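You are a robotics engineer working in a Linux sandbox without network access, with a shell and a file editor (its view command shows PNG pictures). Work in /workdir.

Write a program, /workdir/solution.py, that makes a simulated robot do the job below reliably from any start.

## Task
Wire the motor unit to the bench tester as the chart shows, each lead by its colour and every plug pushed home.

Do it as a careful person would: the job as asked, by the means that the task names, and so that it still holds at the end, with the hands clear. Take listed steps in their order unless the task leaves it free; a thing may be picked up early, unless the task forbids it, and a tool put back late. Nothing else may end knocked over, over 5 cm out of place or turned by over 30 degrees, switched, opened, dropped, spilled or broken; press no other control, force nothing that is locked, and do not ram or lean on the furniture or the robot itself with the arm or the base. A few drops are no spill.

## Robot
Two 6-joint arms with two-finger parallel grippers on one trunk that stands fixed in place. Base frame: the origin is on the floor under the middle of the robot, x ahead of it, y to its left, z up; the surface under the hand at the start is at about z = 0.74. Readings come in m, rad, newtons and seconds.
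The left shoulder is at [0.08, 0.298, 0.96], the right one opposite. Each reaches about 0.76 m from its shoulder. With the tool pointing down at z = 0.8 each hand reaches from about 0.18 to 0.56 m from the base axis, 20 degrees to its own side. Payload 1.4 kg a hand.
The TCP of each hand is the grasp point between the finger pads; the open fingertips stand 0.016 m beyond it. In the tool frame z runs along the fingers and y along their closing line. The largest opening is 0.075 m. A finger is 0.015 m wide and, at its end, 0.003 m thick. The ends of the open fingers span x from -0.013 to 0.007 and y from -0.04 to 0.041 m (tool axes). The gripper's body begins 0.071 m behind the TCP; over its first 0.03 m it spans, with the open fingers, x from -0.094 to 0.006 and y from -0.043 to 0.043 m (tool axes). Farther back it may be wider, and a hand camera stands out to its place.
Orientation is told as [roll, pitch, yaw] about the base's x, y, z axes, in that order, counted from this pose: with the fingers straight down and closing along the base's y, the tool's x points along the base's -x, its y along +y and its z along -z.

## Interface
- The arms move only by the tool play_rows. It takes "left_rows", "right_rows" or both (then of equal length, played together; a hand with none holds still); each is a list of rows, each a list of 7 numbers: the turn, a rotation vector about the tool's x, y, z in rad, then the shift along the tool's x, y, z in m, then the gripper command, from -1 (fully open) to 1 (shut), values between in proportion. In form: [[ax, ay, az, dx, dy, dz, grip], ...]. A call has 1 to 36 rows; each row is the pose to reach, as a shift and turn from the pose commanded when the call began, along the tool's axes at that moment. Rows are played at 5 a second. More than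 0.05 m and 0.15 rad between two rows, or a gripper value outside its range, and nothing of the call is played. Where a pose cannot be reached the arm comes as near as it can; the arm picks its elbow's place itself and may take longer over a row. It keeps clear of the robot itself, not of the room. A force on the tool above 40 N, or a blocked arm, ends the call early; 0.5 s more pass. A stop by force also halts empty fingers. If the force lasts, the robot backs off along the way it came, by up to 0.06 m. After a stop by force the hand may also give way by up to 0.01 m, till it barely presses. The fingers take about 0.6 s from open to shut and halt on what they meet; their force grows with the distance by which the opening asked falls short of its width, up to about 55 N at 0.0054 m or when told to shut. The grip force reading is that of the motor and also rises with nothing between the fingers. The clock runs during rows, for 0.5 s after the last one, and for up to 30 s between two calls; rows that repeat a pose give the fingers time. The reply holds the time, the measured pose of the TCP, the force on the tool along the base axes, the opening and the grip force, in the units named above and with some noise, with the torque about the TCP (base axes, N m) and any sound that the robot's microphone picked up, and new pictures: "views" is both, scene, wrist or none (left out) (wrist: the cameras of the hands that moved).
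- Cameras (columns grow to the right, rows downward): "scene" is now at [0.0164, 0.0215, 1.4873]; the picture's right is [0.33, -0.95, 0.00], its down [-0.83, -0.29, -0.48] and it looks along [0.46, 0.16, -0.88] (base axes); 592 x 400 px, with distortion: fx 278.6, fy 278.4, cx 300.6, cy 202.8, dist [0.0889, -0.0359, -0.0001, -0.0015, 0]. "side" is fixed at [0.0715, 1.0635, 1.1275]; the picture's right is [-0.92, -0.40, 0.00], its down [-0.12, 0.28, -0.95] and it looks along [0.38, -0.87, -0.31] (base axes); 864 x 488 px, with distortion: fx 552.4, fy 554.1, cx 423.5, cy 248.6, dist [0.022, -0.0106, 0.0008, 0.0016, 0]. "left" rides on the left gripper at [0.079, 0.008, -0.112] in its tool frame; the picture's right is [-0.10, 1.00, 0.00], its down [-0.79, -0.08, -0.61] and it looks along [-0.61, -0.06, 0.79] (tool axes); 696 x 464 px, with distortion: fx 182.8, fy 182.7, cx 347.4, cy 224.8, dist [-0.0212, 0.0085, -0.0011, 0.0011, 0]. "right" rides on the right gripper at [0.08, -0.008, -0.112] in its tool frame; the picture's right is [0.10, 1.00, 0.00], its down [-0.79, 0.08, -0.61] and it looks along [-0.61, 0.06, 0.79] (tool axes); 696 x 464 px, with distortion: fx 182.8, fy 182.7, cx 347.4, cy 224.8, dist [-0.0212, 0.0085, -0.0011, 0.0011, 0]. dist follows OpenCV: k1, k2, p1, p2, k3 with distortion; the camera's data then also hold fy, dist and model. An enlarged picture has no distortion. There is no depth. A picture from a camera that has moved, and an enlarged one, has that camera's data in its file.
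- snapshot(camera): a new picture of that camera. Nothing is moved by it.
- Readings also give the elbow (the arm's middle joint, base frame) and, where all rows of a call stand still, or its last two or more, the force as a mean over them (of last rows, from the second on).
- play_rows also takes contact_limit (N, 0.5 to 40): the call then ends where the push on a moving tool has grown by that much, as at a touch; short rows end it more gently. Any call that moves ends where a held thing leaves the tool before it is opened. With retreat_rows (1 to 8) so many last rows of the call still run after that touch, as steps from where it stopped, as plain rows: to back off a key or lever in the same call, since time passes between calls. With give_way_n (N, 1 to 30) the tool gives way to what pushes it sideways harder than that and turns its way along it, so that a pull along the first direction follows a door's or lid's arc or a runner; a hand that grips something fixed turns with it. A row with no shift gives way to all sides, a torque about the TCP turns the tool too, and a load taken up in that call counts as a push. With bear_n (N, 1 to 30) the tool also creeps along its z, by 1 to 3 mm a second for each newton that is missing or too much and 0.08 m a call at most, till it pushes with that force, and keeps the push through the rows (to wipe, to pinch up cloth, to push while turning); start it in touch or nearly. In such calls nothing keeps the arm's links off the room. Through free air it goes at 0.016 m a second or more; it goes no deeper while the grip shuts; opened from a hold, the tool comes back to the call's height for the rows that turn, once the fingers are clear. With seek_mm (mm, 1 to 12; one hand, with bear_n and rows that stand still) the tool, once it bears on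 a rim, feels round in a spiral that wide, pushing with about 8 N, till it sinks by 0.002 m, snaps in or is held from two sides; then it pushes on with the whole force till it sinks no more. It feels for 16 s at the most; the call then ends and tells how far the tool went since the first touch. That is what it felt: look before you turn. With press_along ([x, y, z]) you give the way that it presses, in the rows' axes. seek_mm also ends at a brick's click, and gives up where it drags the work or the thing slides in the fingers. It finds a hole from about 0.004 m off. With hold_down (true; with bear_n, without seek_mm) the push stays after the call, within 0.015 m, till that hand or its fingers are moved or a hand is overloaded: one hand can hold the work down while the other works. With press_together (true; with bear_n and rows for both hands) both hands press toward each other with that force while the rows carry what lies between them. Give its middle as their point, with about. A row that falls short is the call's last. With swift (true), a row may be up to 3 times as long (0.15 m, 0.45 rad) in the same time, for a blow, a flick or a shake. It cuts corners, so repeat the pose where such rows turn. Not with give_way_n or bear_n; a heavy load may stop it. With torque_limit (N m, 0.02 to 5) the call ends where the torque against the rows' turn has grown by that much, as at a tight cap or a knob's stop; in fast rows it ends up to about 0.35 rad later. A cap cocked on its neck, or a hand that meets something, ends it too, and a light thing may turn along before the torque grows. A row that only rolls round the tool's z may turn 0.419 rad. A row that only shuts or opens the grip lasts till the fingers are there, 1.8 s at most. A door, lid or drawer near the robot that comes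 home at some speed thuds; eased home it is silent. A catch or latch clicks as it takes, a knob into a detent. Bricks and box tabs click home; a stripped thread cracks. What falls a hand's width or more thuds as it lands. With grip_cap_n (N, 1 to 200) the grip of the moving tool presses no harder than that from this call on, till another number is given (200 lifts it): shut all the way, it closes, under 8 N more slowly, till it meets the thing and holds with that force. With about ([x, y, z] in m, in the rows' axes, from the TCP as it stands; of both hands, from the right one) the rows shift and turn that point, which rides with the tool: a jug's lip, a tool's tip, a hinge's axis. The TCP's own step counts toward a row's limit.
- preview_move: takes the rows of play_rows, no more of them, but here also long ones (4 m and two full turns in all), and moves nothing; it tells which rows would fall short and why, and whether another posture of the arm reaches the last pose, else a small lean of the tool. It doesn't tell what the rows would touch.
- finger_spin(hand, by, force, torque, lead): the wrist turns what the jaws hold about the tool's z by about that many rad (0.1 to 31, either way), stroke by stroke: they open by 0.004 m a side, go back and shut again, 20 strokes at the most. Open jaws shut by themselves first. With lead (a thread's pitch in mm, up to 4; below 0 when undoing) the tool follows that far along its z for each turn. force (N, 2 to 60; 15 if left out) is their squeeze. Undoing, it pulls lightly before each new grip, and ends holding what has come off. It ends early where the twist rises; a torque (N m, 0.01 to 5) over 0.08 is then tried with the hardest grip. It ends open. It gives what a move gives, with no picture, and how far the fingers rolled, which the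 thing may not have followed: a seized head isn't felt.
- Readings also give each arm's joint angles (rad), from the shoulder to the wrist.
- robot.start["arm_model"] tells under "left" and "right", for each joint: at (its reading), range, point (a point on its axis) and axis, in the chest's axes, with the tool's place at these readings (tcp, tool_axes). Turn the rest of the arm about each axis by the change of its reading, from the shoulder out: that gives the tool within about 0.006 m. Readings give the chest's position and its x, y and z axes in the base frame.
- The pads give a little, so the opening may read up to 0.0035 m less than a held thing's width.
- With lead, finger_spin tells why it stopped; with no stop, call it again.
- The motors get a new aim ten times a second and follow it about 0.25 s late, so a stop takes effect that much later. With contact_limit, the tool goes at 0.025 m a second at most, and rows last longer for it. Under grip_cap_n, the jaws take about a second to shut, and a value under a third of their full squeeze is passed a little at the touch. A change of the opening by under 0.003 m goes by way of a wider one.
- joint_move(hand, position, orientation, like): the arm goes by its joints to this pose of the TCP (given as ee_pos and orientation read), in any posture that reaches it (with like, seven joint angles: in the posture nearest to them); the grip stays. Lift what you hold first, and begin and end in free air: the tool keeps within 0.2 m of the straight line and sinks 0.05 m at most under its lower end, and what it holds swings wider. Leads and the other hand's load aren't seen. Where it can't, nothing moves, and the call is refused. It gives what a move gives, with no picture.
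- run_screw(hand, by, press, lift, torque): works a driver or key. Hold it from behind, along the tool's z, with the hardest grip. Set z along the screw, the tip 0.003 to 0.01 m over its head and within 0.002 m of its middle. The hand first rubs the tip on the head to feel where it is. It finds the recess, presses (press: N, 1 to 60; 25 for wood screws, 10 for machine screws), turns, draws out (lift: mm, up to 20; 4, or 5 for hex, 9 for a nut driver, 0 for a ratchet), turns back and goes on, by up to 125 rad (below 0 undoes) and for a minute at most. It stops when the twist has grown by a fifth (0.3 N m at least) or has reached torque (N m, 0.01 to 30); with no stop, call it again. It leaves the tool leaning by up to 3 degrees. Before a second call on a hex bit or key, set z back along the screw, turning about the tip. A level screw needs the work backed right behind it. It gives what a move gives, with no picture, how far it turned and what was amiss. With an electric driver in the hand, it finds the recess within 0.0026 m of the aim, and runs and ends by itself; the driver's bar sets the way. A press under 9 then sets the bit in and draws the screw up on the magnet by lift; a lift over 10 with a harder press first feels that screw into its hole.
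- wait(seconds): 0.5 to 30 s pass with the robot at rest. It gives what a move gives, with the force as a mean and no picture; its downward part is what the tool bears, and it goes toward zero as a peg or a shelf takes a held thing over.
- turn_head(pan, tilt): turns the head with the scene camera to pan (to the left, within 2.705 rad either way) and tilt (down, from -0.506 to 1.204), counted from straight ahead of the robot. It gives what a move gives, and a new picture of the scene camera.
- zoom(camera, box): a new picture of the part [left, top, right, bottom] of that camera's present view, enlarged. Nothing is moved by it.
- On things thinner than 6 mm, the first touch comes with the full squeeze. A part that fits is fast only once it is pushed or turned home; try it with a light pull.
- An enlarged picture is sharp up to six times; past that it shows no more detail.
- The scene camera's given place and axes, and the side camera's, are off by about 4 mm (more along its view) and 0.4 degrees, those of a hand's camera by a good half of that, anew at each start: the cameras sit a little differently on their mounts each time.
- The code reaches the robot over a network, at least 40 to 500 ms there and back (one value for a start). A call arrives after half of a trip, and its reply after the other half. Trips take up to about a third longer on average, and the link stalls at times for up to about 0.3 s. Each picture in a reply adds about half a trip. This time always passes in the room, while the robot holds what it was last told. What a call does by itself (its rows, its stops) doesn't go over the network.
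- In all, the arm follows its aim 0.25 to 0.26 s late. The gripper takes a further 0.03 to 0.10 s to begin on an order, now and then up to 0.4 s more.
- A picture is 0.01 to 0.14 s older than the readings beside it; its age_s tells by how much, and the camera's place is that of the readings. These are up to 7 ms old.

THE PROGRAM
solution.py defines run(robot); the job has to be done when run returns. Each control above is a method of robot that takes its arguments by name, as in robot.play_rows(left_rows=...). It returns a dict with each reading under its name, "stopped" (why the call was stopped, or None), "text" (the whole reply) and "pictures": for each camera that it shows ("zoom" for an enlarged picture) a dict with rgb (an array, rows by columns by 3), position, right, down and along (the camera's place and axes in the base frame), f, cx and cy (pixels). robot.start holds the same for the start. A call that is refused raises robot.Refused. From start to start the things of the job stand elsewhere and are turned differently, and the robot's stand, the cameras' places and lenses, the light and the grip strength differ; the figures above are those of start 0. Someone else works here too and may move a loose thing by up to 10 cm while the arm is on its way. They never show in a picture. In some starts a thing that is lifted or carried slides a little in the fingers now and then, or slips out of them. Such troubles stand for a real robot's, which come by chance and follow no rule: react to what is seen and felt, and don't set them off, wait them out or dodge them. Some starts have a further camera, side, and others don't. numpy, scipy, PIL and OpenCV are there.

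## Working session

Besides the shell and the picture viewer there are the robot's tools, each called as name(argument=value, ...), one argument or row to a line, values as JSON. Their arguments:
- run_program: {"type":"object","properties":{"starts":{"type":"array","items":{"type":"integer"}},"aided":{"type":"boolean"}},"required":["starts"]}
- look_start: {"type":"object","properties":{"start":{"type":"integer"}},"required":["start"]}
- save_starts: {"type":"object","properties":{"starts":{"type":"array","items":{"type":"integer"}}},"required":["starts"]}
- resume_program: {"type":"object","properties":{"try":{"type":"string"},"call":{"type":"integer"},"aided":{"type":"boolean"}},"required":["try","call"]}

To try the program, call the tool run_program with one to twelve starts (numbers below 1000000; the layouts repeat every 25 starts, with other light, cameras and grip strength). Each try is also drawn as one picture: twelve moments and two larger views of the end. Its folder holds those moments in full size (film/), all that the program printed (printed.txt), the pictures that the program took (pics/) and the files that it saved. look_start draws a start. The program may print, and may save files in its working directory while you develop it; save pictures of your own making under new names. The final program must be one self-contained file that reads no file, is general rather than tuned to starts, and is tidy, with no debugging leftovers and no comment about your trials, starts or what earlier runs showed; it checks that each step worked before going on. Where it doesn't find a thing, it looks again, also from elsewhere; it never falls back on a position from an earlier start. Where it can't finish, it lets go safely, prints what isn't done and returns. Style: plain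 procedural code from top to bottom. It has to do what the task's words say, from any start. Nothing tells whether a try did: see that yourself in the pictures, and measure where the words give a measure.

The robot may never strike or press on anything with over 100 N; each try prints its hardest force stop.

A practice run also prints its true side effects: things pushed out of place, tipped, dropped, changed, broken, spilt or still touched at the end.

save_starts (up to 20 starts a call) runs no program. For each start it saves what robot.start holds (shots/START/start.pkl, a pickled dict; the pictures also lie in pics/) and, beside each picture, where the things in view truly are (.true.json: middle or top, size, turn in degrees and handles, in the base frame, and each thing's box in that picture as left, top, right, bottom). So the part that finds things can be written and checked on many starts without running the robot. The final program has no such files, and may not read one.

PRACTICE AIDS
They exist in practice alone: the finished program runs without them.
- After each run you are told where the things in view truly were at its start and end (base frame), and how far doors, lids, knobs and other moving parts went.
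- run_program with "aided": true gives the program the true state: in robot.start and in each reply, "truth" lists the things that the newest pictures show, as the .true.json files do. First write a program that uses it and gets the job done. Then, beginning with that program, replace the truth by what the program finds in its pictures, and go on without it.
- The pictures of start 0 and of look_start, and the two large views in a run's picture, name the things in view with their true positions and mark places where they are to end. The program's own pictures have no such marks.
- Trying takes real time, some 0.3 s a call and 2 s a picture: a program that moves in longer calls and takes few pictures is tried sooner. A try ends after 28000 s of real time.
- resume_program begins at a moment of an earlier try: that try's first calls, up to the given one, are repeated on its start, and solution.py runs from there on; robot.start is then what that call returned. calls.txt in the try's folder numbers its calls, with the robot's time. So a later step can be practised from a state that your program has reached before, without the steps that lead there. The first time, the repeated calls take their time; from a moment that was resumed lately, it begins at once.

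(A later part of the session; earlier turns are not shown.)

run_program(
  starts=[1000,1001,1002,1003,1004,1005,1006,1007,1008,1009,1010,1011],
)

```text
start 1000: the program ran to its end; ended at 364 s after 233 calls; force stops 0; side effects: none; picture: runs/021_start1000/film.png
truly, at the start (base frame, m): red lead middle [0.404, 0.22, 0.743]; red plug middle [0.433, 0.593, 0.747], turned -28.0 degrees; red plug middle [0.433, -0.153, 0.747], turned -152.0 degrees; blue lead middle [0.304, 0.255, 0.743]; blue plug middle [0.341, 0.627, 0.747], turned -29.0 degrees; blue plug middle [0.325, -0.119, 0.747], turned -152.0 degrees; yellow lead middle [0.45, 0.22, 0.743]; yellow plug middle [0.479, 0.593, 0.747], turned -28.0 degrees; yellow plug middle [0.479, -0.153, 0.747], turned -152.0 degrees; green lead middle [0.325, 0.19, 0.743]; green plug middle [0.372, 0.562, 0.747], turned -31.0 degrees; green plug middle [0.336, -0.184, 0.747], turned -155.0 degrees; outlet guard middle [0.355, 0.82, 0.77], turned -90.0 degrees
truly, at the end (base frame, m): red lead middle [0.387, 0.235, 0.754]; red plug middle [0.501, 0.531, 0.782], turned -89.0 degrees; red plug middle [0.502, -0.044, 0.782], turned -89.0 degrees; blue lead middle [0.342, 0.24, 0.754]; blue plug middle [0.502, 0.484, 0.782], turned -90.0 degrees; blue plug middle [0.502, 0.051, 0.782], turned -89.0 degrees; yellow lead middle [0.376, 0.169, 0.754]; yellow plug middle [0.502, 0.436, 0.782], turned -90.0 degrees; yellow plug middle [0.502, -0.092, 0.782], turned -90.0 degrees; green lead middle [0.325, 0.19, 0.753]; green plug middle [0.502, 0.388, 0.782], turned -89.0 degrees; green plug middle [0.502, 0.004, 0.782], turned -89.0 degrees; outlet guard middle [0.355, 0.82, 0.77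], turned -90.0 degrees
All four leads are wired as the chart shows.

start 1001: the program ran to its end; ended at 376 s after 219 calls; force stops 0; side effects: none; picture: runs/021_start1001/film.png
truly, at the start (base frame, m): red lead middle [0.404, 0.12, 0.743]; red plug middle [0.433, 0.493, 0.747], turned -28.0 degrees; red plug middle [0.433, -0.253, 0.747], turned -152.0 degrees; blue lead middle [0.336, 0.192, 0.743]; blue plug middle [0.416, 0.558, 0.747], turned -34.0 degrees; blue plug middle [0.307, -0.181, 0.747], turned -160.0 degrees; yellow lead middle [0.445, 0.054, 0.743]; yellow plug middle [0.45, 0.428, 0.747], turned -24.0 degrees; yellow plug middle [0.498, -0.317, 0.747], turned -148.0 degrees; green lead middle [0.291, 0.054, 0.743]; green plug middle [0.334, 0.411, 0.747], turned -42.0 degrees; green plug middle [0.316, -0.315, 0.747], turned -155.0 degrees
truly, at the end (base frame, m): red lead middle [0.397, 0.139, 0.753]; red plug middle [0.501, 0.432, 0.782], turned -89.0 degrees; red plug middle [0.502, -0.144, 0.782], turned -89.0 degrees; blue lead middle [0.339, 0.147, 0.756]; blue plug middle [0.501, 0.384, 0.782], turned -90.0 degrees; blue plug middle [0.502, -0.048, 0.782], turned -90.0 degrees; yellow lead middle [0.389, 0.071, 0.754]; yellow plug middle [0.502, 0.336, 0.782], turned -90.0 degrees; yellow plug middle [0.501, -0.192, 0.782], turned -91.0 degrees; green lead middle [0.33, 0.107, 0.752]; green plug middle [0.501, 0.288, 0.782], turned -92.0 degrees; green plug middle [0.502, -0.096, 0.782], turned -89.0 degrees; outlet guard middle [0.355, 0.72, 0.77], turned -90.0 degrees
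All four leads are wired as the chart shows.

start 1002: the program ran to its end; ended at 418 s after 267 calls; force stops 0; side effects: none; picture: runs/021_start1002/film.png
truly, at the start (base frame, m): red lead middle [0.354, 0.17, 0.743]; red plug middle [0.383, 0.543, 0.747], turned -28.0 degrees; red plug middle [0.383, -0.203, 0.747], turned -152.0 degrees; blue lead middle [0.219, 0.189, 0.743]; blue plug middle [0.25, 0.562, 0.747], turned -28.0 degrees; blue plug middle [0.245, -0.184, 0.747], turned -152.0 degrees; yellow lead middle [0.4, 0.17, 0.743]; yellow plug middle [0.429, 0.543, 0.747], turned -28.0 degrees; yellow plug middle [0.429, -0.203, 0.747], turned -152.0 degrees; green lead middle [0.277, 0.155, 0.743]; green plug middle [0.306, 0.529, 0.747], turned -28.0 degrees; green plug middle [0.308, -0.218, 0.747], turned -152.0 degrees
truly, at the end (base frame, m): red lead middle [0.341, 0.187, 0.754]; red plug middle [0.452, 0.482, 0.782], turned -90.0 degrees; red plug middle [0.452, -0.094, 0.782], turned -90.0 degrees; blue lead middle [0.292, 0.191, 0.754]; blue plug middle [0.452, 0.434, 0.782], turned -90.0 degrees; blue plug middle [0.452, 0.002, 0.782], turned -90.0 degrees; yellow lead middle [0.328, 0.116, 0.753]; yellow plug middle [0.452, 0.386, 0.782], turned -90.0 degrees; yellow plug middle [0.452, -0.143, 0.782], turned -89.0 degrees; green lead middle [0.28, 0.171, 0.753]; green plug middle [0.452, 0.338, 0.782], turned -90.0 degrees; green plug middle [0.452, -0.046, 0.782], turned -90.0 degrees; outlet guard middle [0.305, 0.77, 0.77], turned -90.0 degrees; new impeller middle [0.43, 0.74, 0.752], turned -80.0 degrees
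All four leads are wired as the chart shows.

start 1003: the program ran to its end; ended at 430 s after 224 calls; force stops 0; side effects: none; picture: runs/021_start1003/film.png
truly, at the start (base frame, m): red lead middle [0.404, 0.07, 0.743]; red plug middle [0.433, 0.443, 0.747], turned -28.0 degrees; red plug middle [0.433, -0.303, 0.747], turned -152.0 degrees; blue lead middle [0.321, 0.142, 0.743]; blue plug middle [0.383, 0.511, 0.747], turned -33.0 degrees; blue plug middle [0.329, -0.229, 0.747], turned -151.0 degrees; yellow lead middle [0.45, 0.07, 0.743]; yellow plug middle [0.479, 0.443, 0.747], turned -28.0 degrees; yellow plug middle [0.479, -0.303, 0.747], turned -152.0 degrees; green lead middle [0.333, 0.045, 0.744]; green plug middle [0.358, 0.411, 0.747], turned -33.0 degrees; green plug middle [0.345, -0.323, 0.747], turned -151.0 degrees; outlet guard middle [0.355, 0.67, 0.77], turned -90.0 degrees; new impeller middle [0.48, 0.64, 0.752], turned -80.0 degrees
truly, at the end (base frame, m): red lead middle [0.391, 0.089, 0.753]; red plug middle [0.502, 0.382, 0.782], turned -90.0 degrees; red plug middle [0.502, -0.194, 0.782], turned -90.0 degrees; blue lead middle [0.34, 0.098, 0.755]; blue plug middle [0.502, 0.334, 0.782], turned -90.0 degrees; blue plug middle [0.502, -0.098, 0.782], turned -90.0 degrees; yellow lead middle [0.383, 0.01, 0.753]; yellow plug middle [0.502, 0.286, 0.782], turned -91.0 degrees; yellow plug middle [0.502, -0.243, 0.782], turned -89.0 degrees; green lead middle [0.33, 0.053, 0.754]; green plug middle [0.502, 0.238, 0.782], turned -90.0 degrees; green plug middle [0.502, -0.146, 0.782], turned -90.0 degrees; outlet guard middle [0.355, 0.67, 0.77], turned -90.0 degrees
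All four leads are wired as the chart shows.

start 1004: the program ran to its end; ended at 410 s after 244 calls; force stops 0; side effects: none; picture: runs/021_start1004/film.png
truly, at the start (base frame, m): red lead middle [0.349, 0.103, 0.743]; red plug middle [0.345, 0.478, 0.747], turned -22.0 degrees; red plug middle [0.411, -0.266, 0.747], turned -147.0 degrees; blue lead middle [0.241, 0.143, 0.743]; blue plug middle [0.273, 0.516, 0.747], turned -28.0 degrees; blue plug middle [0.267, -0.231, 0.747], turned -152.0 degrees; yellow lead middle [0.387, 0.199, 0.743]; yellow plug middle [0.433, 0.571, 0.747], turned -31.0 degrees; yellow plug middle [0.399, -0.175, 0.747], turned -155.0 degrees; green lead middle [0.309, 0.213, 0.743]; green plug middle [0.368, 0.583, 0.747], turned -32.0 degrees; green plug middle [0.309, -0.161, 0.747], turned -156.0 degrees
truly, at the end (base frame, m): red lead middle [0.327, 0.189, 0.756]; red plug middle [0.452, 0.482, 0.782], turned -90.0 degrees; red plug middle [0.452, -0.094, 0.782], turned -90.0 degrees; blue lead middle [0.285, 0.202, 0.754]; blue plug middle [0.452, 0.434, 0.782], turned -90.0 degrees; blue plug middle [0.452, 0.002, 0.782], turned -90.0 degrees; yellow lead middle [0.354, 0.137, 0.753]; yellow plug middle [0.452, 0.386, 0.782], turned -90.0 degrees; yellow plug middle [0.452, -0.142, 0.782], turned -90.0 degrees; green lead middle [0.303, 0.179, 0.754]; green plug middle [0.452, 0.338, 0.782], turned -91.0 degrees; green plug middle [0.452, -0.046, 0.782], turned -90.0 degrees; outlet guard middle [0.305, 0.77, 0.77], turned -90.0 degrees; new impeller middle [0.43, 0.74, 0.752], turned -80.0 degrees
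All four leads are wired as the chart shows.

start 1005: the program ran to its end; ended at 412 s after 241 calls; force stops 0; side effects: none; picture: runs/021_start1005/film.png
truly, at the start (base frame, m): red lead middle [0.454, 0.02, 0.743]; red plug middle [0.483, 0.393, 0.747], turned -28.0 degrees; red plug middle [0.483, -0.353, 0.747], turned -152.0 degrees; blue lead middle [0.352, -0.04, 0.743]; blue plug middle [0.36, 0.334, 0.747], turned -25.0 degrees; blue plug middle [0.401, -0.411, 0.747], turned -149.0 degrees; yellow lead middle [0.5, 0.02, 0.743]; yellow plug middle [0.529, 0.393, 0.747], turned -28.0 degrees; yellow plug middle [0.529, -0.354, 0.747], turned -152.0 degrees; green lead middle [0.394, 0.044, 0.743]; green plug middle [0.422, 0.417, 0.747], turned -28.0 degrees; green plug middle [0.424, -0.329, 0.747], turned -152.0 degrees; outlet guard middle [0.405, 0.62, 0.77], turned -90.0 degrees; new impeller middle [0.53, 0.59, 0.752], turned -80.0 degrees
truly, at the end (base frame, m): red lead middle [0.438, 0.038, 0.753]; red plug middle [0.552, 0.332, 0.782], turned -90.0 degrees; red plug middle [0.552, -0.244, 0.782], turned -90.0 degrees; blue lead middle [0.389, 0.045, 0.755]; blue plug middle [0.552, 0.284, 0.782], turned -91.0 degrees; blue plug middle [0.552, -0.148, 0.782], turned -90.0 degrees; yellow lead middle [0.426, -0.028, 0.753]; yellow plug middle [0.552, 0.236, 0.782], turned -90.0 degrees; yellow plug middle [0.552, -0.292, 0.782], turned -89.0 degrees; green lead middle [0.38, 0.008, 0.753]; green plug middle [0.552, 0.188, 0.782], turned -91.0 degrees; green plug middle [0.551, -0.196, 0.782], turned -90.0 degrees; outlet guard middle [0.405, 0.62, 0.77], turned -90.0 degrees
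All four leads are wired as the chart shows.

start 1006: the program ran to its end; ended at 424 s after 267 calls; force stops 0; side effects: none; picture: runs/021_start1006/film.png
truly, at the start (base frame, m): red lead middle [0.328, 0.109, 0.743]; red plug middle [0.353, 0.483, 0.747], turned -27.0 degrees; red plug middle [0.359, -0.264, 0.747], turned -152.0 degrees; blue lead middle [0.231, 0.197, 0.743]; blue plug middle [0.25, 0.571, 0.747], turned -26.0 degrees; blue plug middle [0.271, -0.176, 0.747], turned -150.0 degrees; yellow lead middle [0.399, 0.187, 0.743]; yellow plug middle [0.431, 0.56, 0.747], turned -28.0 degrees; yellow plug middle [0.426, -0.186, 0.747], turned -152.0 degrees; green lead middle [0.31, 0.169, 0.743]; green plug middle [0.337, 0.543, 0.747], turned -27.0 degrees; green plug middle [0.359, -0.197, 0.747], turned -140.0 degrees
truly, at the end (base frame, m): red lead middle [0.333, 0.186, 0.754]; red plug middle [0.452, 0.482, 0.782], turned -90.0 degrees; red plug middle [0.451, -0.094, 0.782], turned -90.0 degrees; blue lead middle [0.289, 0.194, 0.754]; blue plug middle [0.452, 0.434, 0.782], turned -90.0 degrees; blue plug middle [0.452, 0.002, 0.782], turned -89.0 degrees; yellow lead middle [0.322, 0.125, 0.754]; yellow plug middle [0.452, 0.386, 0.782], turned -90.0 degrees; yellow plug middle [0.451, -0.142, 0.782], turned -89.0 degrees; green lead middle [0.275, 0.153, 0.753]; green plug middle [0.452, 0.338, 0.782], turned -90.0 degrees; green plug middle [0.451, -0.046, 0.782], turned -89.0 degrees; outlet guard middle [0.305, 0.77, 0.77], turned -90.0 degrees; new impeller middle [0.43, 0.74, 0.752], turned -80.0 degrees
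All four leads are wired as the chart shows.

start 1007: the program ran to its end; ended at 413 s after 255 calls; force stops 0; side effects: none; picture: runs/021_start1007/film.png
truly, at the start (base frame, m): red lead middle [0.404, 0.12, 0.743]; red plug middle [0.433, 0.493, 0.747], turned -28.0 degrees; red plug middle [0.433, -0.253, 0.747], turned -152.0 degrees; blue lead middle [0.289, 0.149, 0.743]; blue plug middle [0.336, 0.52, 0.747], turned -31.0 degrees; blue plug middle [0.301, -0.226, 0.747], turned -155.0 degrees; yellow lead middle [0.45, 0.12, 0.743]; yellow plug middle [0.479, 0.493, 0.747], turned -28.0 degrees; yellow plug middle [0.479, -0.253, 0.747], turned -152.0 degrees; green lead middle [0.358, 0.12, 0.743]; green plug middle [0.387, 0.493, 0.747], turned -28.0 degrees; green plug middle [0.387, -0.253, 0.747], turned -152.0 degrees
truly, at the end (base frame, m): red lead middle [0.389, 0.138, 0.753]; red plug middle [0.502, 0.432, 0.782], turned -90.0 degrees; red plug middle [0.502, -0.144, 0.782], turned -90.0 degrees; blue lead middle [0.339, 0.15, 0.755]; blue plug middle [0.502, 0.384, 0.782], turned -90.0 degrees; blue plug middle [0.502, -0.048, 0.782], turned -91.0 degrees; yellow lead middle [0.387, 0.061, 0.753]; yellow plug middle [0.501, 0.336, 0.782], turned -91.0 degrees; yellow plug middle [0.502, -0.192, 0.782], turned -89.0 degrees; green lead middle [0.33, 0.109, 0.754]; green plug middle [0.502, 0.288, 0.782], turned -91.0 degrees; green plug middle [0.502, -0.096, 0.782], turned -90.0 degrees; outlet guard middle [0.355, 0.72, 0.77], turned -90.0 degrees
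All four leads are wired as the chart shows.

start 1008: the program ran to its end; ended at 411 s after 271 calls; force stops 1, the hardest at 40 N; side effects: none; picture: runs/021_start1008/film.png
truly, at the start (base frame, m): red lead middle [0.354, 0.17, 0.743]; red plug middle [0.383, 0.543, 0.747], turned -28.0 degrees; red plug middle [0.383, -0.203, 0.747], turned -152.0 degrees; blue lead middle [0.233, 0.139, 0.743]; blue plug middle [0.249, 0.513, 0.747], turned -26.0 degrees; blue plug middle [0.276, -0.233, 0.747], turned -150.0 degrees; yellow lead middle [0.4, 0.17, 0.743]; yellow plug middle [0.429, 0.543, 0.747], turned -28.0 degrees; yellow plug middle [0.429, -0.203, 0.747], turned -152.0 degrees; green lead middle [0.293, 0.158, 0.743]; green plug middle [0.315, 0.532, 0.747], turned -27.0 degrees; green plug middle [0.33, -0.215, 0.747], turned -151.0 degrees; wiring chart middle [0.693, 0.097, 0.891], turned -90.0 degrees
truly, at the end (base frame, m): red lead middle [0.343, 0.187, 0.753]; red plug middle [0.452, 0.482, 0.782], turned -90.0 degrees; red plug middle [0.452, -0.094, 0.782], turned -90.0 degrees; blue lead middle [0.293, 0.191, 0.755]; blue plug middle [0.452, 0.434, 0.782], turned -90.0 degrees; blue plug middle [0.452, 0.002, 0.782], turned -90.0 degrees; yellow lead middle [0.329, 0.114, 0.753]; yellow plug middle [0.452, 0.386, 0.782], turned -90.0 degrees; yellow plug middle [0.452, -0.142, 0.782], turned -90.0 degrees; green lead middle [0.28, 0.155, 0.753]; green plug middle [0.452, 0.338, 0.782], turned -90.0 degrees; green plug middle [0.452, -0.046, 0.782], turned -90.0 degrees; outlet guard middle [0.305, 0.77, 0.77], turned -90.0 degrees; new impeller middle [0.43, 0.74, 0.752], turned -80.0 degrees
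All four leads are wired as the chart shows.

start 1009: the program ran to its end; ended at 512 s after 282 calls; force stops 0; side effects: none; picture: runs/021_start1009/film.png
truly, at the start (base frame, m): red lead middle [0.404, 0.17, 0.743]; red plug middle [0.433, 0.543, 0.747], turned -28.0 degrees; red plug middle [0.433, -0.203, 0.747], turned -152.0 degrees; blue lead middle [0.293, 0.192, 0.743]; blue plug middle [0.329, 0.565, 0.747], turned -29.0 degrees; blue plug middle [0.315, -0.182, 0.747], turned -153.0 degrees; yellow lead middle [0.45, 0.17, 0.743]; yellow plug middle [0.479, 0.543, 0.747], turned -28.0 degrees; yellow plug middle [0.479, -0.203, 0.747], turned -152.0 degrees; green lead middle [0.358, 0.17, 0.743]; green plug middle [0.387, 0.543, 0.747], turned -28.0 degrees; green plug middle [0.387, -0.203, 0.747], turned -152.0 degrees
truly, at the end (base frame, m): red lead middle [0.381, 0.19, 0.754]; red plug middle [0.502, 0.482, 0.782], turned -89.0 degrees; red plug middle [0.502, -0.094, 0.782], turned -90.0 degrees; blue lead middle [0.342, 0.192, 0.755]; blue plug middle [0.502, 0.434, 0.782], turned -90.0 degrees; blue plug middle [0.502, 0.002, 0.782], turned -90.0 degrees; yellow lead middle [0.381, 0.116, 0.753]; yellow plug middle [0.502, 0.386, 0.782], turned -90.0 degrees; yellow plug middle [0.502, -0.142, 0.782], turned -90.0 degrees; green lead middle [0.331, 0.173, 0.754]; green plug middle [0.502, 0.338, 0.782], turned -91.0 degrees; green plug middle [0.502, -0.046, 0.782], turned -90.0 degrees; outlet guard middle [0.355, 0.77, 0.77], turned -90.0 degrees
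All four leads are wired as the chart shows.

start 1010: the program ran to its end; ended at 433 s after 232 calls; force stops 0; side effects: none; picture: runs/021_start1010/film.png
truly, at the start (base frame, m): red lead middle [0.404, 0.07, 0.743]; red plug middle [0.433, 0.443, 0.747], turned -28.0 degrees; red plug middle [0.433, -0.303, 0.747], turned -152.0 degrees; blue lead middle [0.29, 0.068, 0.743]; blue plug middle [0.3, 0.442, 0.747], turned -25.0 degrees; blue plug middle [0.339, -0.303, 0.747], turned -149.0 degrees; yellow lead middle [0.45, 0.07, 0.743]; yellow plug middle [0.479, 0.443, 0.747], turned -28.0 degrees; yellow plug middle [0.479, -0.303, 0.747], turned -152.0 degrees; green lead middle [0.358, 0.07, 0.743]; green plug middle [0.387, 0.443, 0.747], turned -28.0 degrees; green plug middle [0.387, -0.303, 0.747], turned -152.0 degrees
truly, at the end (base frame, m): red lead middle [0.389, 0.086, 0.754]; red plug middle [0.502, 0.382, 0.782], turned -89.0 degrees; red plug middle [0.502, -0.194, 0.782], turned -90.0 degrees; blue lead middle [0.341, 0.091, 0.755]; blue plug middle [0.501, 0.334, 0.782], turned -90.0 degrees; blue plug middle [0.502, -0.098, 0.782], turned -89.0 degrees; yellow lead middle [0.379, 0.017, 0.754]; yellow plug middle [0.502, 0.286, 0.782], turned -90.0 degrees; yellow plug middle [0.5, -0.242, 0.782], turned -90.0 degrees; green lead middle [0.329, 0.057, 0.753]; green plug middle [0.501, 0.238, 0.782], turned -91.0 degrees; green plug middle [0.501, -0.147, 0.782], turned -89.0 degrees; outlet guard middle [0.355, 0.67, 0.77], turned -90.0 degrees
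All four leads are wired as the chart shows.

start 1011: the program ran to its end; ended at 437 s after 259 calls; force stops 0; side effects: none; picture: runs/021_start1011/film.png
truly, at the start (base frame, m): red lead middle [0.354, 0.12, 0.743]; red plug middle [0.383, 0.493, 0.747], turned -28.0 degrees; red plug middle [0.383, -0.253, 0.747], turned -152.0 degrees; blue lead middle [0.25, 0.121, 0.743]; blue plug middle [0.29, 0.493, 0.747], turned -30.0 degrees; blue plug middle [0.269, -0.253, 0.747], turned -154.0 degrees; yellow lead middle [0.4, 0.12, 0.743]; yellow plug middle [0.429, 0.493, 0.747], turned -28.0 degrees; yellow plug middle [0.429, -0.253, 0.747], turned -152.0 degrees; green lead middle [0.308, 0.12, 0.743]; green plug middle [0.337, 0.493, 0.747], turned -28.0 degrees; green plug middle [0.337, -0.253, 0.747], turned -152.0 degrees
truly, at the end (base frame, m): red lead middle [0.338, 0.137, 0.754]; red plug middle [0.452, 0.432, 0.782], turned -90.0 degrees; red plug middle [0.452, -0.144, 0.782], turned -90.0 degrees; blue lead middle [0.291, 0.142, 0.754]; blue plug middle [0.452, 0.384, 0.782], turned -90.0 degrees; blue plug middle [0.452, -0.048, 0.782], turned -89.0 degrees; yellow lead middle [0.327, 0.069, 0.753]; yellow plug middle [0.452, 0.336, 0.782], turned -90.0 degrees; yellow plug middle [0.451, -0.192, 0.782], turned -90.0 degrees; green lead middle [0.281, 0.124, 0.754]; green plug middle [0.452, 0.288, 0.782], turned -91.0 degrees; green plug middle [0.451, -0.096, 0.782], turned -89.0 degrees; outlet guard middle [0.305, 0.72, 0.77], turned -90.0 degrees; new impeller middle [0.43, 0.69, 0.752], turned -80.0 degrees
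All four leads are wired as the chart shows.
```

```bash
cd /workdir; python3 summ.py 021; grep -n -B12 -A8 'stopped.*force\|force.*stopped' runs/021_start1008/log.txt | cut -c1-260 | head -80
```

```text
021_start1000 Tb4 Mb4 Tg4 Mg5 My5 Mr4 Tr5 <Ty 296s CLEAR> Ty4 | min -0.8 OK
021_start1001 <Mg 10s stopped*1> Tg4 Mg5 Mb4 Tb4 My4 Mr4 Tr4 Ty6 | min -0.2 OK
021_start1002 <Tb 27s CLEAR> Mb5 Tb4 Mg5 Tg4 My5 Mr5 Tr4 <Ty 346s CLEAR> <Ty 374s stopped*1> Ty4 | min 0.2 OK
021_start1003 <Mg 9s stopped*1> Tg4 Mg5 <Mb 115s stopped*1> Mb4 Tb4 My3 Mr4 Tr4 <Ty 349s CLEAR> Ty4 | min 0.4 OK
021_start1004 <Tb 29s CLEAR Fz11> Mb4 Tb4 Tr4 Mr5 Mg5 My4 Tg4 Ty5 | min 0.3 OK
021_start1005 <Tb 28s Fz10> Tb6 Mb4 Mg4 Tg6 My6 Mr5 Tr4 <Ty 339s CLEAR w0.0019> Ty4 | min -0.2 OK
021_start1006 <Mb 8s rehover> <Tb 31s CLEAR rehover> Mb4 Tb4 Mg4 Tg4 My3 Mr5 Tr4 <Ty 347s CLEAR w0.0021> Ty5 | min -0.5 OK
021_start1007 <Tb 25s Fz12 rehover> Tb4 Mb6 Mg4 Tg3 My3 Mr1(238s room*1 NOSNAP) Mr4 Tr4 <Ty 338s CLEAR> Ty6 | min -0.6 OK
021_start1008 <Tb 26s CLEAR> Mb4 <Tb 83s rehover> Tb4 <Mg 128s Fz13 stopped*1> <Tg 141s Fz10> Mg4 Tg9 My4 Mr4 Tr3 <Ty 342s CLEAR> Ty3 | min 0.2 OK
021_start1009 <Tb 44s CLEAR> Mb6 Tb5 Mg4 Tg4 My4 Mr4 Tr4 <Ty 393s CLEAR> Ty1(441s room*1 NOSNAP) Ty5 | min 0.4 OK
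021_start1010 Tb5 Mb4 Mg5(143s fit0.53) Tg6 My3 Mr4 Tr4 <Ty 351s CLEAR> Ty5 | min -0.2 OK
021_start1011 <Mb 10s stopped*1> <Tb 28s CLEAR> Mb4 Tb4 Mg4 Tg4 My4 Mr3 Tr5 <Ty 355s CLEAR> Ty6 | min -0.2 OK
71-  #92       face 64 of 67 180
72-      held [-5.6  0.6 17.3] [-47.2  -0. ] fit 0.76 F [-11.2, -4.3, 1.5]
73-    tip [ 6.6 -0.  -0.6] [ 0.2 -0.2]
74-  ! 93 play_rows heard: snap
75-    home heard: snap [-13.8, -3.4, -1.0]
76-  #98 found motor unit green [0.3163 0.5326 0.7475] 64.0 clutter 0.0
77-=== 128 s motor unit green try 1  left
78-  grasp is left [0.   0.75 0.  ]
79-  #102   hover [-1.9  0.4 -2.6] 0.0
80-  #105   tips [-0.2  0.4 -0.2] [ 0.7 -2.   1.6]
81-  grasp [  5.9  -0.8 -21.7] [65.  -0.2] fit 0.82 F [-0.8, -1.5, 2.6]
82-  #107   grasp [ 0.1  0.1 -0.4] [65.  -0.2] fit 0.77 F [-4.0, -5.2, 12.6]
83:  ! 108 play_rows stopped in row 1 (left hand): the force on the tool passed its limit at 40 N (the readings are from after the stop); the commanded pose is now the measured one
84-  width 0.0128 56.1 [-1.0, -2.6, 2.9]
85-  #109 found tester green [ 0.3365 -0.2121  0.7475] -61.0 clutter 0.0
86-=== 141 s tester green try 1  right
87-  grasp is right [0.   0.75 0.  ]
88-  #113   hover [-11.   -7.6  -4.9] 0.0
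89-  #116   tips [-0.3  0.2  0.5] [ 0.  -1.8  1.1]
90-  grasp [  3.9   1.5 -19.5] [-62.5  -1.5] fit 0.76 F [0.0, 1.0, 2.8]
91-  #118   grasp [-0.   0.8 -1.5] [-62.5  -1.5] fit 0.68 F [0.3, 1.0, 5.1]
```

run_program(
  starts=[1012,1013,1014,1015,1016,1017,1018,1019,1020,1021,1022,1023],
)

```text
start 1012: the program ran to its end; ended at 377 s after 226 calls; force stops 0; side effects: none; picture: runs/022_start1012/film.png
truly, at the start (base frame, m): red lead middle [0.404, 0.07, 0.743]; red plug middle [0.433, 0.443, 0.747], turned -28.0 degrees; red plug middle [0.433, -0.303, 0.747], turned -152.0 degrees; blue lead middle [0.302, 0.056, 0.743]; blue plug middle [0.325, 0.43, 0.747], turned -27.0 degrees; blue plug middle [0.337, -0.317, 0.747], turned -151.0 degrees; yellow lead middle [0.45, 0.07, 0.743]; yellow plug middle [0.479, 0.443, 0.747], turned -28.0 degrees; yellow plug middle [0.479, -0.303, 0.747], turned -152.0 degrees; green lead middle [0.358, 0.07, 0.743]; green plug middle [0.387, 0.443, 0.747], turned -28.0 degrees; green plug middle [0.387, -0.303, 0.747], turned -152.0 degrees
truly, at the end (base frame, m): red lead middle [0.389, 0.087, 0.754]; red plug middle [0.502, 0.382, 0.782], turned -90.0 degrees; red plug middle [0.502, -0.194, 0.782], turned -90.0 degrees; blue lead middle [0.341, 0.092, 0.754]; blue plug middle [0.502, 0.334, 0.782], turned -90.0 degrees; blue plug middle [0.502, -0.098, 0.782], turned -90.0 degrees; yellow lead middle [0.377, 0.02, 0.754]; yellow plug middle [0.501, 0.286, 0.782], turned -91.0 degrees; yellow plug middle [0.5, -0.242, 0.782], turned -89.0 degrees; green lead middle [0.331, 0.074, 0.753]; green plug middle [0.501, 0.238, 0.782], turned -91.0 degrees; green plug middle [0.502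, -0.146, 0.782], turned -90.0 degrees; outlet guard middle [0.355, 0.67, 0.77], turned -90.0 degrees
All four leads are wired as the chart shows.

start 1013: the program ran to its end; ended at 330 s after 208 calls; force stops 0; side effects: none; picture: runs/022_start1013/film.png
truly, at the start (base frame, m): red lead middle [0.404, 0.17, 0.743]; red plug middle [0.433, 0.543, 0.747], turned -28.0 degrees; red plug middle [0.433, -0.203, 0.747], turned -152.0 degrees; blue lead middle [0.278, 0.15, 0.743]; blue plug middle [0.301, 0.524, 0.747], turned -27.0 degrees; blue plug middle [0.314, -0.223, 0.747], turned -151.0 degrees; yellow lead middle [0.452, 0.104, 0.743]; yellow plug middle [0.449, 0.478, 0.747], turned -23.0 degrees; yellow plug middle [0.512, -0.266, 0.747], turned -147.0 degrees; green lead middle [0.343, 0.177, 0.743]; green plug middle [0.364, 0.55, 0.747], turned -27.0 degrees; green plug middle [0.379, -0.196, 0.747], turned -151.0 degrees; outlet guard middle [0.355, 0.77, 0.77], turned -90.0 degrees; new impeller middle [0.48, 0.74, 0.752], turned -80.0 degrees
truly, at the end (base frame, m): red lead middle [0.388, 0.189, 0.753]; red plug middle [0.502, 0.482, 0.782], turned -90.0 degrees; red plug middle [0.502, -0.094, 0.782], turned -89.0 degrees; blue lead middle [0.34, 0.192, 0.754]; blue plug middle [0.501, 0.434, 0.782], turned -91.0 degrees; blue plug middle [0.501, 0.002, 0.782], turned -89.0 degrees; yellow lead middle [0.375, 0.125, 0.754]; yellow plug middle [0.502, 0.386, 0.782], turned -90.0 degrees; yellow plug middle [0.501, -0.142, 0.783], turned -90.0 degrees; green lead middle [0.326, 0.147, 0.754]; green plug middle [0.501, 0.338, 0.782], turned -90.0 degrees; green plug middle [0.502, -0.046, 0.782], turned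 -89.0 degrees; outlet guard middle [0.355, 0.77, 0.77], turned -90.0 degrees
All four leads are wired as the chart shows.

start 1014: the program ran to its end; ended at 408 s after 261 calls; force stops 0; side effects: none; picture: runs/022_start1014/film.png
truly, at the start (base frame, m): red lead middle [0.354, 0.22, 0.743]; red plug middle [0.383, 0.593, 0.747], turned -28.0 degrees; red plug middle [0.383, -0.153, 0.747], turned -152.0 degrees; blue lead middle [0.224, 0.238, 0.743]; blue plug middle [0.249, 0.612, 0.747], turned -27.0 degrees; blue plug middle [0.257, -0.135, 0.747], turned -151.0 degrees; yellow lead middle [0.4, 0.22, 0.743]; yellow plug middle [0.429, 0.593, 0.747], turned -28.0 degrees; yellow plug middle [0.429, -0.153, 0.747], turned -152.0 degrees; green lead middle [0.296, 0.231, 0.743]; green plug middle [0.331, 0.604, 0.747], turned -29.0 degrees; green plug middle [0.32, -0.143, 0.747], turned -153.0 degrees
truly, at the end (base frame, m): red lead middle [0.331, 0.239, 0.754]; red plug middle [0.452, 0.532, 0.782], turned -89.0 degrees; red plug middle [0.45, -0.044, 0.783], turned -89.0 degrees; blue lead middle [0.291, 0.241, 0.755]; blue plug middle [0.452, 0.484, 0.782], turned -90.0 degrees; blue plug middle [0.452, 0.052, 0.782], turned -89.0 degrees; yellow lead middle [0.331, 0.165, 0.754]; yellow plug middle [0.451, 0.436, 0.782], turned -90.0 degrees; yellow plug middle [0.452, -0.092, 0.782], turned -90.0 degrees; green lead middle [0.276, 0.195, 0.754]; green plug middle [0.452, 0.388, 0.782], turned -90.0 degrees; green plug middle [0.452, 0.004, 0.782], turned -90.0 degrees; outlet guard middle [0.305, 0.82, 0.77], turned -90.0 degrees
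All four leads are wired as the chart shows.

start 1015: the program ran to its end; ended at 451 s after 230 calls; force stops 0; side effects: none; picture: runs/022_start1015/film.png
truly, at the start (base frame, m): red lead middle [0.404, 0.22, 0.743]; red plug middle [0.433, 0.593, 0.747], turned -28.0 degrees; red plug middle [0.433, -0.153, 0.747], turned -152.0 degrees; blue lead middle [0.29, 0.226, 0.743]; blue plug middle [0.321, 0.599, 0.747], turned -28.0 degrees; blue plug middle [0.317, -0.148, 0.747], turned -152.0 degrees; yellow lead middle [0.45, 0.22, 0.743]; yellow plug middle [0.479, 0.593, 0.747], turned -28.0 degrees; yellow plug middle [0.479, -0.153, 0.747], turned -152.0 degrees; green lead middle [0.35, 0.217, 0.743]; green plug middle [0.384, 0.59, 0.747], turned -29.0 degrees; green plug middle [0.375, -0.157, 0.747], turned -153.0 degrees
truly, at the end (base frame, m): red lead middle [0.39, 0.237, 0.753]; red plug middle [0.502, 0.532, 0.782], turned -90.0 degrees; red plug middle [0.502, -0.044, 0.782], turned -90.0 degrees; blue lead middle [0.343, 0.241, 0.754]; blue plug middle [0.502, 0.484, 0.782], turned -90.0 degrees; blue plug middle [0.502, 0.052, 0.782], turned -91.0 degrees; yellow lead middle [0.38, 0.161, 0.753]; yellow plug middle [0.502, 0.436, 0.781], turned -91.0 degrees; yellow plug middle [0.502, -0.092, 0.782], turned -89.0 degrees; green lead middle [0.331, 0.226, 0.752]; green plug middle [0.501, 0.388, 0.781], turned -92.0 degrees; green plug middle [0.5, 0.004, 0.781], turned -91.0 degrees; outlet guard middle [0.355, 0.82, 0.77], turned -90.0 degrees
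All four leads are wired as the chart shows.

start 1016: the program ran to its end; ended at 496 s after 264 calls; force stops 0; side effects: none; picture: runs/022_start1016/film.png
truly, at the start (base frame, m): red lead middle [0.354, 0.07, 0.743]; red plug middle [0.383, 0.443, 0.747], turned -28.0 degrees; red plug middle [0.383, -0.303, 0.747], turned -152.0 degrees; blue lead middle [0.221, 0.025, 0.743]; blue plug middle [0.253, 0.398, 0.747], turned -28.0 degrees; blue plug middle [0.248, -0.348, 0.747], turned -152.0 degrees; yellow lead middle [0.415, 0.11, 0.743]; yellow plug middle [0.459, 0.482, 0.747], turned -30.0 degrees; yellow plug middle [0.428, -0.264, 0.747], turned -154.0 degrees; green lead middle [0.308, 0.07, 0.743]; green plug middle [0.337, 0.443, 0.747], turned -28.0 degrees; green plug middle [0.337, -0.303, 0.747], turned -152.0 degrees
truly, at the end (base frame, m): red lead middle [0.342, 0.088, 0.754]; red plug middle [0.452, 0.382, 0.782], turned -91.0 degrees; red plug middle [0.451, -0.194, 0.783], turned -88.0 degrees; blue lead middle [0.295, 0.09, 0.753]; blue plug middle [0.452, 0.334, 0.782], turned -90.0 degrees; blue plug middle [0.452, -0.098, 0.782], turned -91.0 degrees; yellow lead middle [0.331, 0.008, 0.752]; yellow plug middle [0.452, 0.286, 0.781], turned -91.0 degrees; yellow plug middle [0.451, -0.243, 0.782], turned -88.0 degrees; green lead middle [0.281, 0.075, 0.753]; green plug middle [0.452, 0.238, 0.782], turned -90.0 degrees; green plug middle [0.451, -0.146, 0.781], turned -91.0 degrees; outlet guard middle [0.305, 0.67, 0.77], turned -90.0 degrees; new impeller middle [0.43, 0.64, 0.752], turned -80.0 degrees
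All four leads are wired as the chart shows.

start 1017: the program ran to its end; ended at 468 s after 350 calls; force stops 0; side effects: none; picture: runs/022_start1017/film.png
truly, at the start (base frame, m): red lead middle [0.465, 0.018, 0.743]; red plug middle [0.543, 0.351, 0.748], turned -68.0 degrees; red plug middle [0.48, -0.359, 0.747], turned -166.0 degrees; blue lead middle [0.346, 0.009, 0.743]; blue plug middle [0.365, 0.383, 0.747], turned -26.0 degrees; blue plug middle [0.386, -0.364, 0.747], turned -150.0 degrees; yellow lead middle [0.506, 0.002, 0.743]; yellow plug middle [0.53, 0.376, 0.747], turned -27.0 degrees; yellow plug middle [0.54, -0.371, 0.747], turned -151.0 degrees; green lead middle [0.43, 0.1, 0.743]; green plug middle [0.524, 0.461, 0.747], turned -25.0 degrees; green plug middle [0.415, -0.271, 0.747], turned -164.0 degrees; outlet guard middle [0.405, 0.62, 0.77], turned -90.0 degrees; new impeller middle [0.53, 0.59, 0.752], turned -80.0 degrees
truly, at the end (base frame, m): red lead middle [0.429, 0.044, 0.749]; red plug middle [0.552, 0.227, 0.747], turned -153.0 degrees; red plug middle [0.551, -0.244, 0.781], turned -91.0 degrees; blue lead middle [0.385, 0.049, 0.754]; blue plug middle [0.552, 0.284, 0.782], turned -90.0 degrees; blue plug middle [0.552, -0.148, 0.782], turned -91.0 degrees; yellow lead middle [0.455, 0.077, 0.748]; yellow plug middle [0.552, 0.236, 0.782], turned -91.0 degrees; yellow plug middle [0.529, -0.254, 0.747], turned -137.0 degrees; green lead middle [0.397, 0.022, 0.754]; green plug middle [0.551, 0.189, 0.781], turned -93.0 degrees; green plug middle [0.551, -0.196, 0.781], turned -91.0 degrees; outlet guard middle [0.405, 0.62, 0.77], turned -90.0 degrees
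Not done: the red plug is not home in socket 1 from the left of the motor unit
Not done: the yellow plug is not home in socket 4 from the left of the tester

start 1018: the program ran to its end; ended at 496 s after 298 calls; force stops 1, the hardest at 40 N; side effects: none; picture: runs/022_start1018/film.png
truly, at the start (base frame, m): red lead middle [0.404, 0.02, 0.743]; red plug middle [0.433, 0.393, 0.747], turned -28.0 degrees; red plug middle [0.433, -0.353, 0.747], turned -152.0 degrees; blue lead middle [0.288, 0.017, 0.743]; blue plug middle [0.31, 0.391, 0.747], turned -27.0 degrees; blue plug middle [0.325, -0.356, 0.747], turned -151.0 degrees; yellow lead middle [0.45, 0.02, 0.743]; yellow plug middle [0.479, 0.393, 0.747], turned -28.0 degrees; yellow plug middle [0.479, -0.353, 0.747], turned -152.0 degrees; green lead middle [0.358, 0.02, 0.743]; green plug middle [0.387, 0.393, 0.747], turned -28.0 degrees; green plug middle [0.387, -0.353, 0.747], turned -152.0 degrees
truly, at the end (base frame, m): red lead middle [0.389, 0.038, 0.752]; red plug middle [0.502, 0.332, 0.782], turned -91.0 degrees; red plug middle [0.502, -0.244, 0.782], turned -90.0 degrees; blue lead middle [0.336, 0.05, 0.754]; blue plug middle [0.502, 0.284, 0.782], turned -90.0 degrees; blue plug middle [0.502, -0.148, 0.782], turned -91.0 degrees; yellow lead middle [0.378, -0.015, 0.753]; yellow plug middle [0.502, 0.236, 0.782], turned -91.0 degrees; yellow plug middle [0.502, -0.292, 0.782], turned -90.0 degrees; green lead middle [0.331, 0.023, 0.753]; green plug middle [0.502, 0.188, 0.782], turned -91.0 degrees; green plug middle [0.502, -0.196, 0.782], turned -90.0 degrees; outlet guard middle [0.355, 0.62, 0.77], turned -90.0 degrees
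All four leads are wired as the chart shows.

start 1019: the program ran to its end; ended at 404 s after 230 calls; force stops 0; side effects: none; picture: runs/022_start1019/film.png
truly, at the start (base frame, m): red lead middle [0.404, 0.17, 0.743]; red plug middle [0.433, 0.543, 0.747], turned -28.0 degrees; red plug middle [0.433, -0.203, 0.747], turned -152.0 degrees; blue lead middle [0.289, 0.183, 0.743]; blue plug middle [0.327, 0.556, 0.747], turned -29.0 degrees; blue plug middle [0.309, -0.191, 0.747], turned -153.0 degrees; yellow lead middle [0.45, 0.17, 0.743]; yellow plug middle [0.479, 0.543, 0.747], turned -28.0 degrees; yellow plug middle [0.479, -0.203, 0.747], turned -152.0 degrees; green lead middle [0.358, 0.17, 0.743]; green plug middle [0.387, 0.543, 0.747], turned -28.0 degrees; green plug middle [0.387, -0.203, 0.747], turned -152.0 degrees; outlet guard middle [0.355, 0.77, 0.77], turned -90.0 degrees; new impeller middle [0.48, 0.74, 0.752], turned -80.0 degrees
truly, at the end (base frame, m): red lead middle [0.389, 0.188, 0.754]; red plug middle [0.502, 0.482, 0.782], turned -90.0 degrees; red plug middle [0.502, -0.094, 0.782], turned -90.0 degrees; blue lead middle [0.342, 0.192, 0.754]; blue plug middle [0.502, 0.434, 0.782], turned -90.0 degrees; blue plug middle [0.502, 0.002, 0.782], turned -90.0 degrees; yellow lead middle [0.378, 0.118, 0.753]; yellow plug middle [0.502, 0.386, 0.782], turned -90.0 degrees; yellow plug middle [0.502, -0.142, 0.782], turned -90.0 degrees; green lead middle [0.33, 0.173, 0.753]; green plug middle [0.501, 0.338, 0.782], turned -92.0 degrees; green plug middle [0.501, -0.046, 0.782], turned -91.0 degrees; outlet guard middle [0.355, 0.77, 0.77], turned -90.0 degrees
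All four leads are wired as the chart shows.

start 1020: the program ran to its end; ended at 435 s after 297 calls; force stops 0; side effects: none; picture: runs/022_start1020/film.png
truly, at the start (base frame, m): red lead middle [0.354, 0.22, 0.743]; red plug middle [0.383, 0.593, 0.747], turned -28.0 degrees; red plug middle [0.383, -0.153, 0.747], turned -152.0 degrees; blue lead middle [0.248, 0.223, 0.743]; blue plug middle [0.268, 0.597, 0.747], turned -27.0 degrees; blue plug middle [0.287, -0.15, 0.747], turned -151.0 degrees; yellow lead middle [0.4, 0.22, 0.743]; yellow plug middle [0.429, 0.593, 0.747], turned -28.0 degrees; yellow plug middle [0.429, -0.153, 0.747], turned -152.0 degrees; green lead middle [0.308, 0.22, 0.743]; green plug middle [0.337, 0.593, 0.747], turned -28.0 degrees; green plug middle [0.337, -0.153, 0.747], turned -152.0 degrees
truly, at the end (base frame, m): red lead middle [0.339, 0.238, 0.753]; red plug middle [0.452, 0.532, 0.782], turned -90.0 degrees; red plug middle [0.452, -0.044, 0.782], turned -90.0 degrees; blue lead middle [0.291, 0.241, 0.755]; blue plug middle [0.452, 0.484, 0.782], turned -90.0 degrees; blue plug middle [0.452, 0.052, 0.782], turned -90.0 degrees; yellow lead middle [0.326, 0.169, 0.754]; yellow plug middle [0.452, 0.436, 0.782], turned -90.0 degrees; yellow plug middle [0.452, -0.092, 0.782], turned -91.0 degrees; green lead middle [0.279, 0.207, 0.753]; green plug middle [0.452, 0.388, 0.782], turned -91.0 degrees; green plug middle [0.452, 0.004, 0.782], turned -89.0 degrees; outlet guard middle [0.305, 0.82, 0.77], turned -90.0 degrees
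All four leads are wired as the chart shows.

start 1021: the program ran to its end; ended at 413 s after 281 calls; force stops 0; side effects: none; picture: runs/022_start1021/film.png
truly, at the start (base frame, m): red lead middle [0.391, 0.287, 0.743]; red plug middle [0.479, 0.648, 0.747], turned -36.0 degrees; red plug middle [0.353, -0.081, 0.747], turned -161.0 degrees; blue lead middle [0.246, 0.169, 0.743]; blue plug middle [0.273, 0.543, 0.747], turned -28.0 degrees; blue plug middle [0.277, -0.204, 0.747], turned -152.0 degrees; yellow lead middle [0.402, 0.152, 0.743]; yellow plug middle [0.397, 0.525, 0.747], turned -23.0 degrees; yellow plug middle [0.457, -0.216, 0.747], turned -147.0 degrees; green lead middle [0.317, 0.205, 0.743]; green plug middle [0.33, 0.579, 0.747], turned -26.0 degrees; green plug middle [0.363, -0.166, 0.747], turned -150.0 degrees
truly, at the end (base frame, m): red lead middle [0.339, 0.254, 0.752]; red plug middle [0.451, 0.532, 0.781], turned -92.0 degrees; red plug middle [0.452, -0.044, 0.782], turned -90.0 degrees; blue lead middle [0.294, 0.24, 0.754]; blue plug middle [0.452, 0.484, 0.782], turned -90.0 degrees; blue plug middle [0.452, 0.052, 0.782], turned -90.0 degrees; yellow lead middle [0.335, 0.157, 0.753]; yellow plug middle [0.452, 0.436, 0.782], turned -90.0 degrees; yellow plug middle [0.452, -0.092, 0.782], turned -89.0 degrees; green lead middle [0.275, 0.199, 0.753]; green plug middle [0.452, 0.388, 0.782], turned -90.0 degrees; green plug middle [0.452, 0.004, 0.782], turned -90.0 degrees; outlet guard middle [0.305, 0.82, 0.77], turned -90.0 degrees
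All four leads are wired as the chart shows.

start 1022: the program ran to its end; ended at 397 s after 257 calls; force stops 0; side effects: none; picture: runs/022_start1022/film.png
truly, at the start (base frame, m): red lead middle [0.354, 0.07, 0.743]; red plug middle [0.383, 0.443, 0.747], turned -28.0 degrees; red plug middle [0.383, -0.303, 0.747], turned -152.0 degrees; blue lead middle [0.235, 0.078, 0.743]; blue plug middle [0.256, 0.452, 0.747], turned -27.0 degrees; blue plug middle [0.273, -0.294, 0.747], turned -151.0 degrees; yellow lead middle [0.414, 0.011, 0.743]; yellow plug middle [0.417, 0.386, 0.747], turned -24.0 degrees; yellow plug middle [0.469, -0.359, 0.747], turned -148.0 degrees; green lead middle [0.297, 0.072, 0.743]; green plug middle [0.322, 0.446, 0.747], turned -27.0 degrees; green plug middle [0.331, -0.301, 0.747], turned -151.0 degrees
truly, at the end (base frame, m): red lead middle [0.343, 0.087, 0.754]; red plug middle [0.452, 0.382, 0.782], turned -90.0 degrees; red plug middle [0.452, -0.194, 0.782], turned -90.0 degrees; blue lead middle [0.291, 0.092, 0.754]; blue plug middle [0.452, 0.334, 0.781], turned -91.0 degrees; blue plug middle [0.452, -0.098, 0.782], turned -90.0 degrees; yellow lead middle [0.331, 0.017, 0.753]; yellow plug middle [0.452, 0.286, 0.782], turned -91.0 degrees; yellow plug middle [0.45, -0.242, 0.782], turned -90.0 degrees; green lead middle [0.28, 0.072, 0.753]; green plug middle [0.452, 0.238, 0.782], turned -91.0 degrees; green plug middle [0.45, -0.146, 0.782], turned -90.0 degrees; outlet guard middle [0.305, 0.67, 0.77], turned -90.0 degrees; new impeller middle [0.43, 0.64, 0.752], turned -80.0 degrees
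All four leads are wired as the chart shows.

start 1023: the program ran to its end; ended at 383 s after 255 calls; force stops 0; side effects: none; picture: runs/022_start1023/film.png
truly, at the start (base frame, m): red lead middle [0.354, 0.17, 0.743]; red plug middle [0.383, 0.543, 0.747], turned -28.0 degrees; red plug middle [0.383, -0.203, 0.747], turned -152.0 degrees; blue lead middle [0.245, 0.153, 0.743]; blue plug middle [0.269, 0.526, 0.747], turned -27.0 degrees; blue plug middle [0.279, -0.22, 0.747], turned -151.0 degrees; yellow lead middle [0.4, 0.17, 0.743]; yellow plug middle [0.429, 0.543, 0.747], turned -28.0 degrees; yellow plug middle [0.429, -0.203, 0.747], turned -152.0 degrees; green lead middle [0.308, 0.17, 0.743]; green plug middle [0.337, 0.543, 0.747], turned -28.0 degrees; green plug middle [0.337, -0.203, 0.747], turned -152.0 degrees
truly, at the end (base frame, m): red lead middle [0.342, 0.188, 0.753]; red plug middle [0.452, 0.482, 0.782], turned -91.0 degrees; red plug middle [0.452, -0.094, 0.782], turned -90.0 degrees; blue lead middle [0.288, 0.2, 0.755]; blue plug middle [0.452, 0.434, 0.782], turned -90.0 degrees; blue plug middle [0.452, 0.002, 0.782], turned -90.0 degrees; yellow lead middle [0.328, 0.121, 0.753]; yellow plug middle [0.452, 0.386, 0.782], turned -90.0 degrees; yellow plug middle [0.452, -0.142, 0.782], turned -89.0 degrees; green lead middle [0.283, 0.155, 0.753]; green plug middle [0.452, 0.338, 0.782], turned -90.0 degrees; green plug middle [0.451, -0.046, 0.782], turned -89.0 degrees; outlet guard middle [0.305, 0.77, 0.77], turned -90.0 degrees; new impeller middle [0.43, 0.74, 0.752], turned -80.0 degrees
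All four leads are wired as the chart shows.
```

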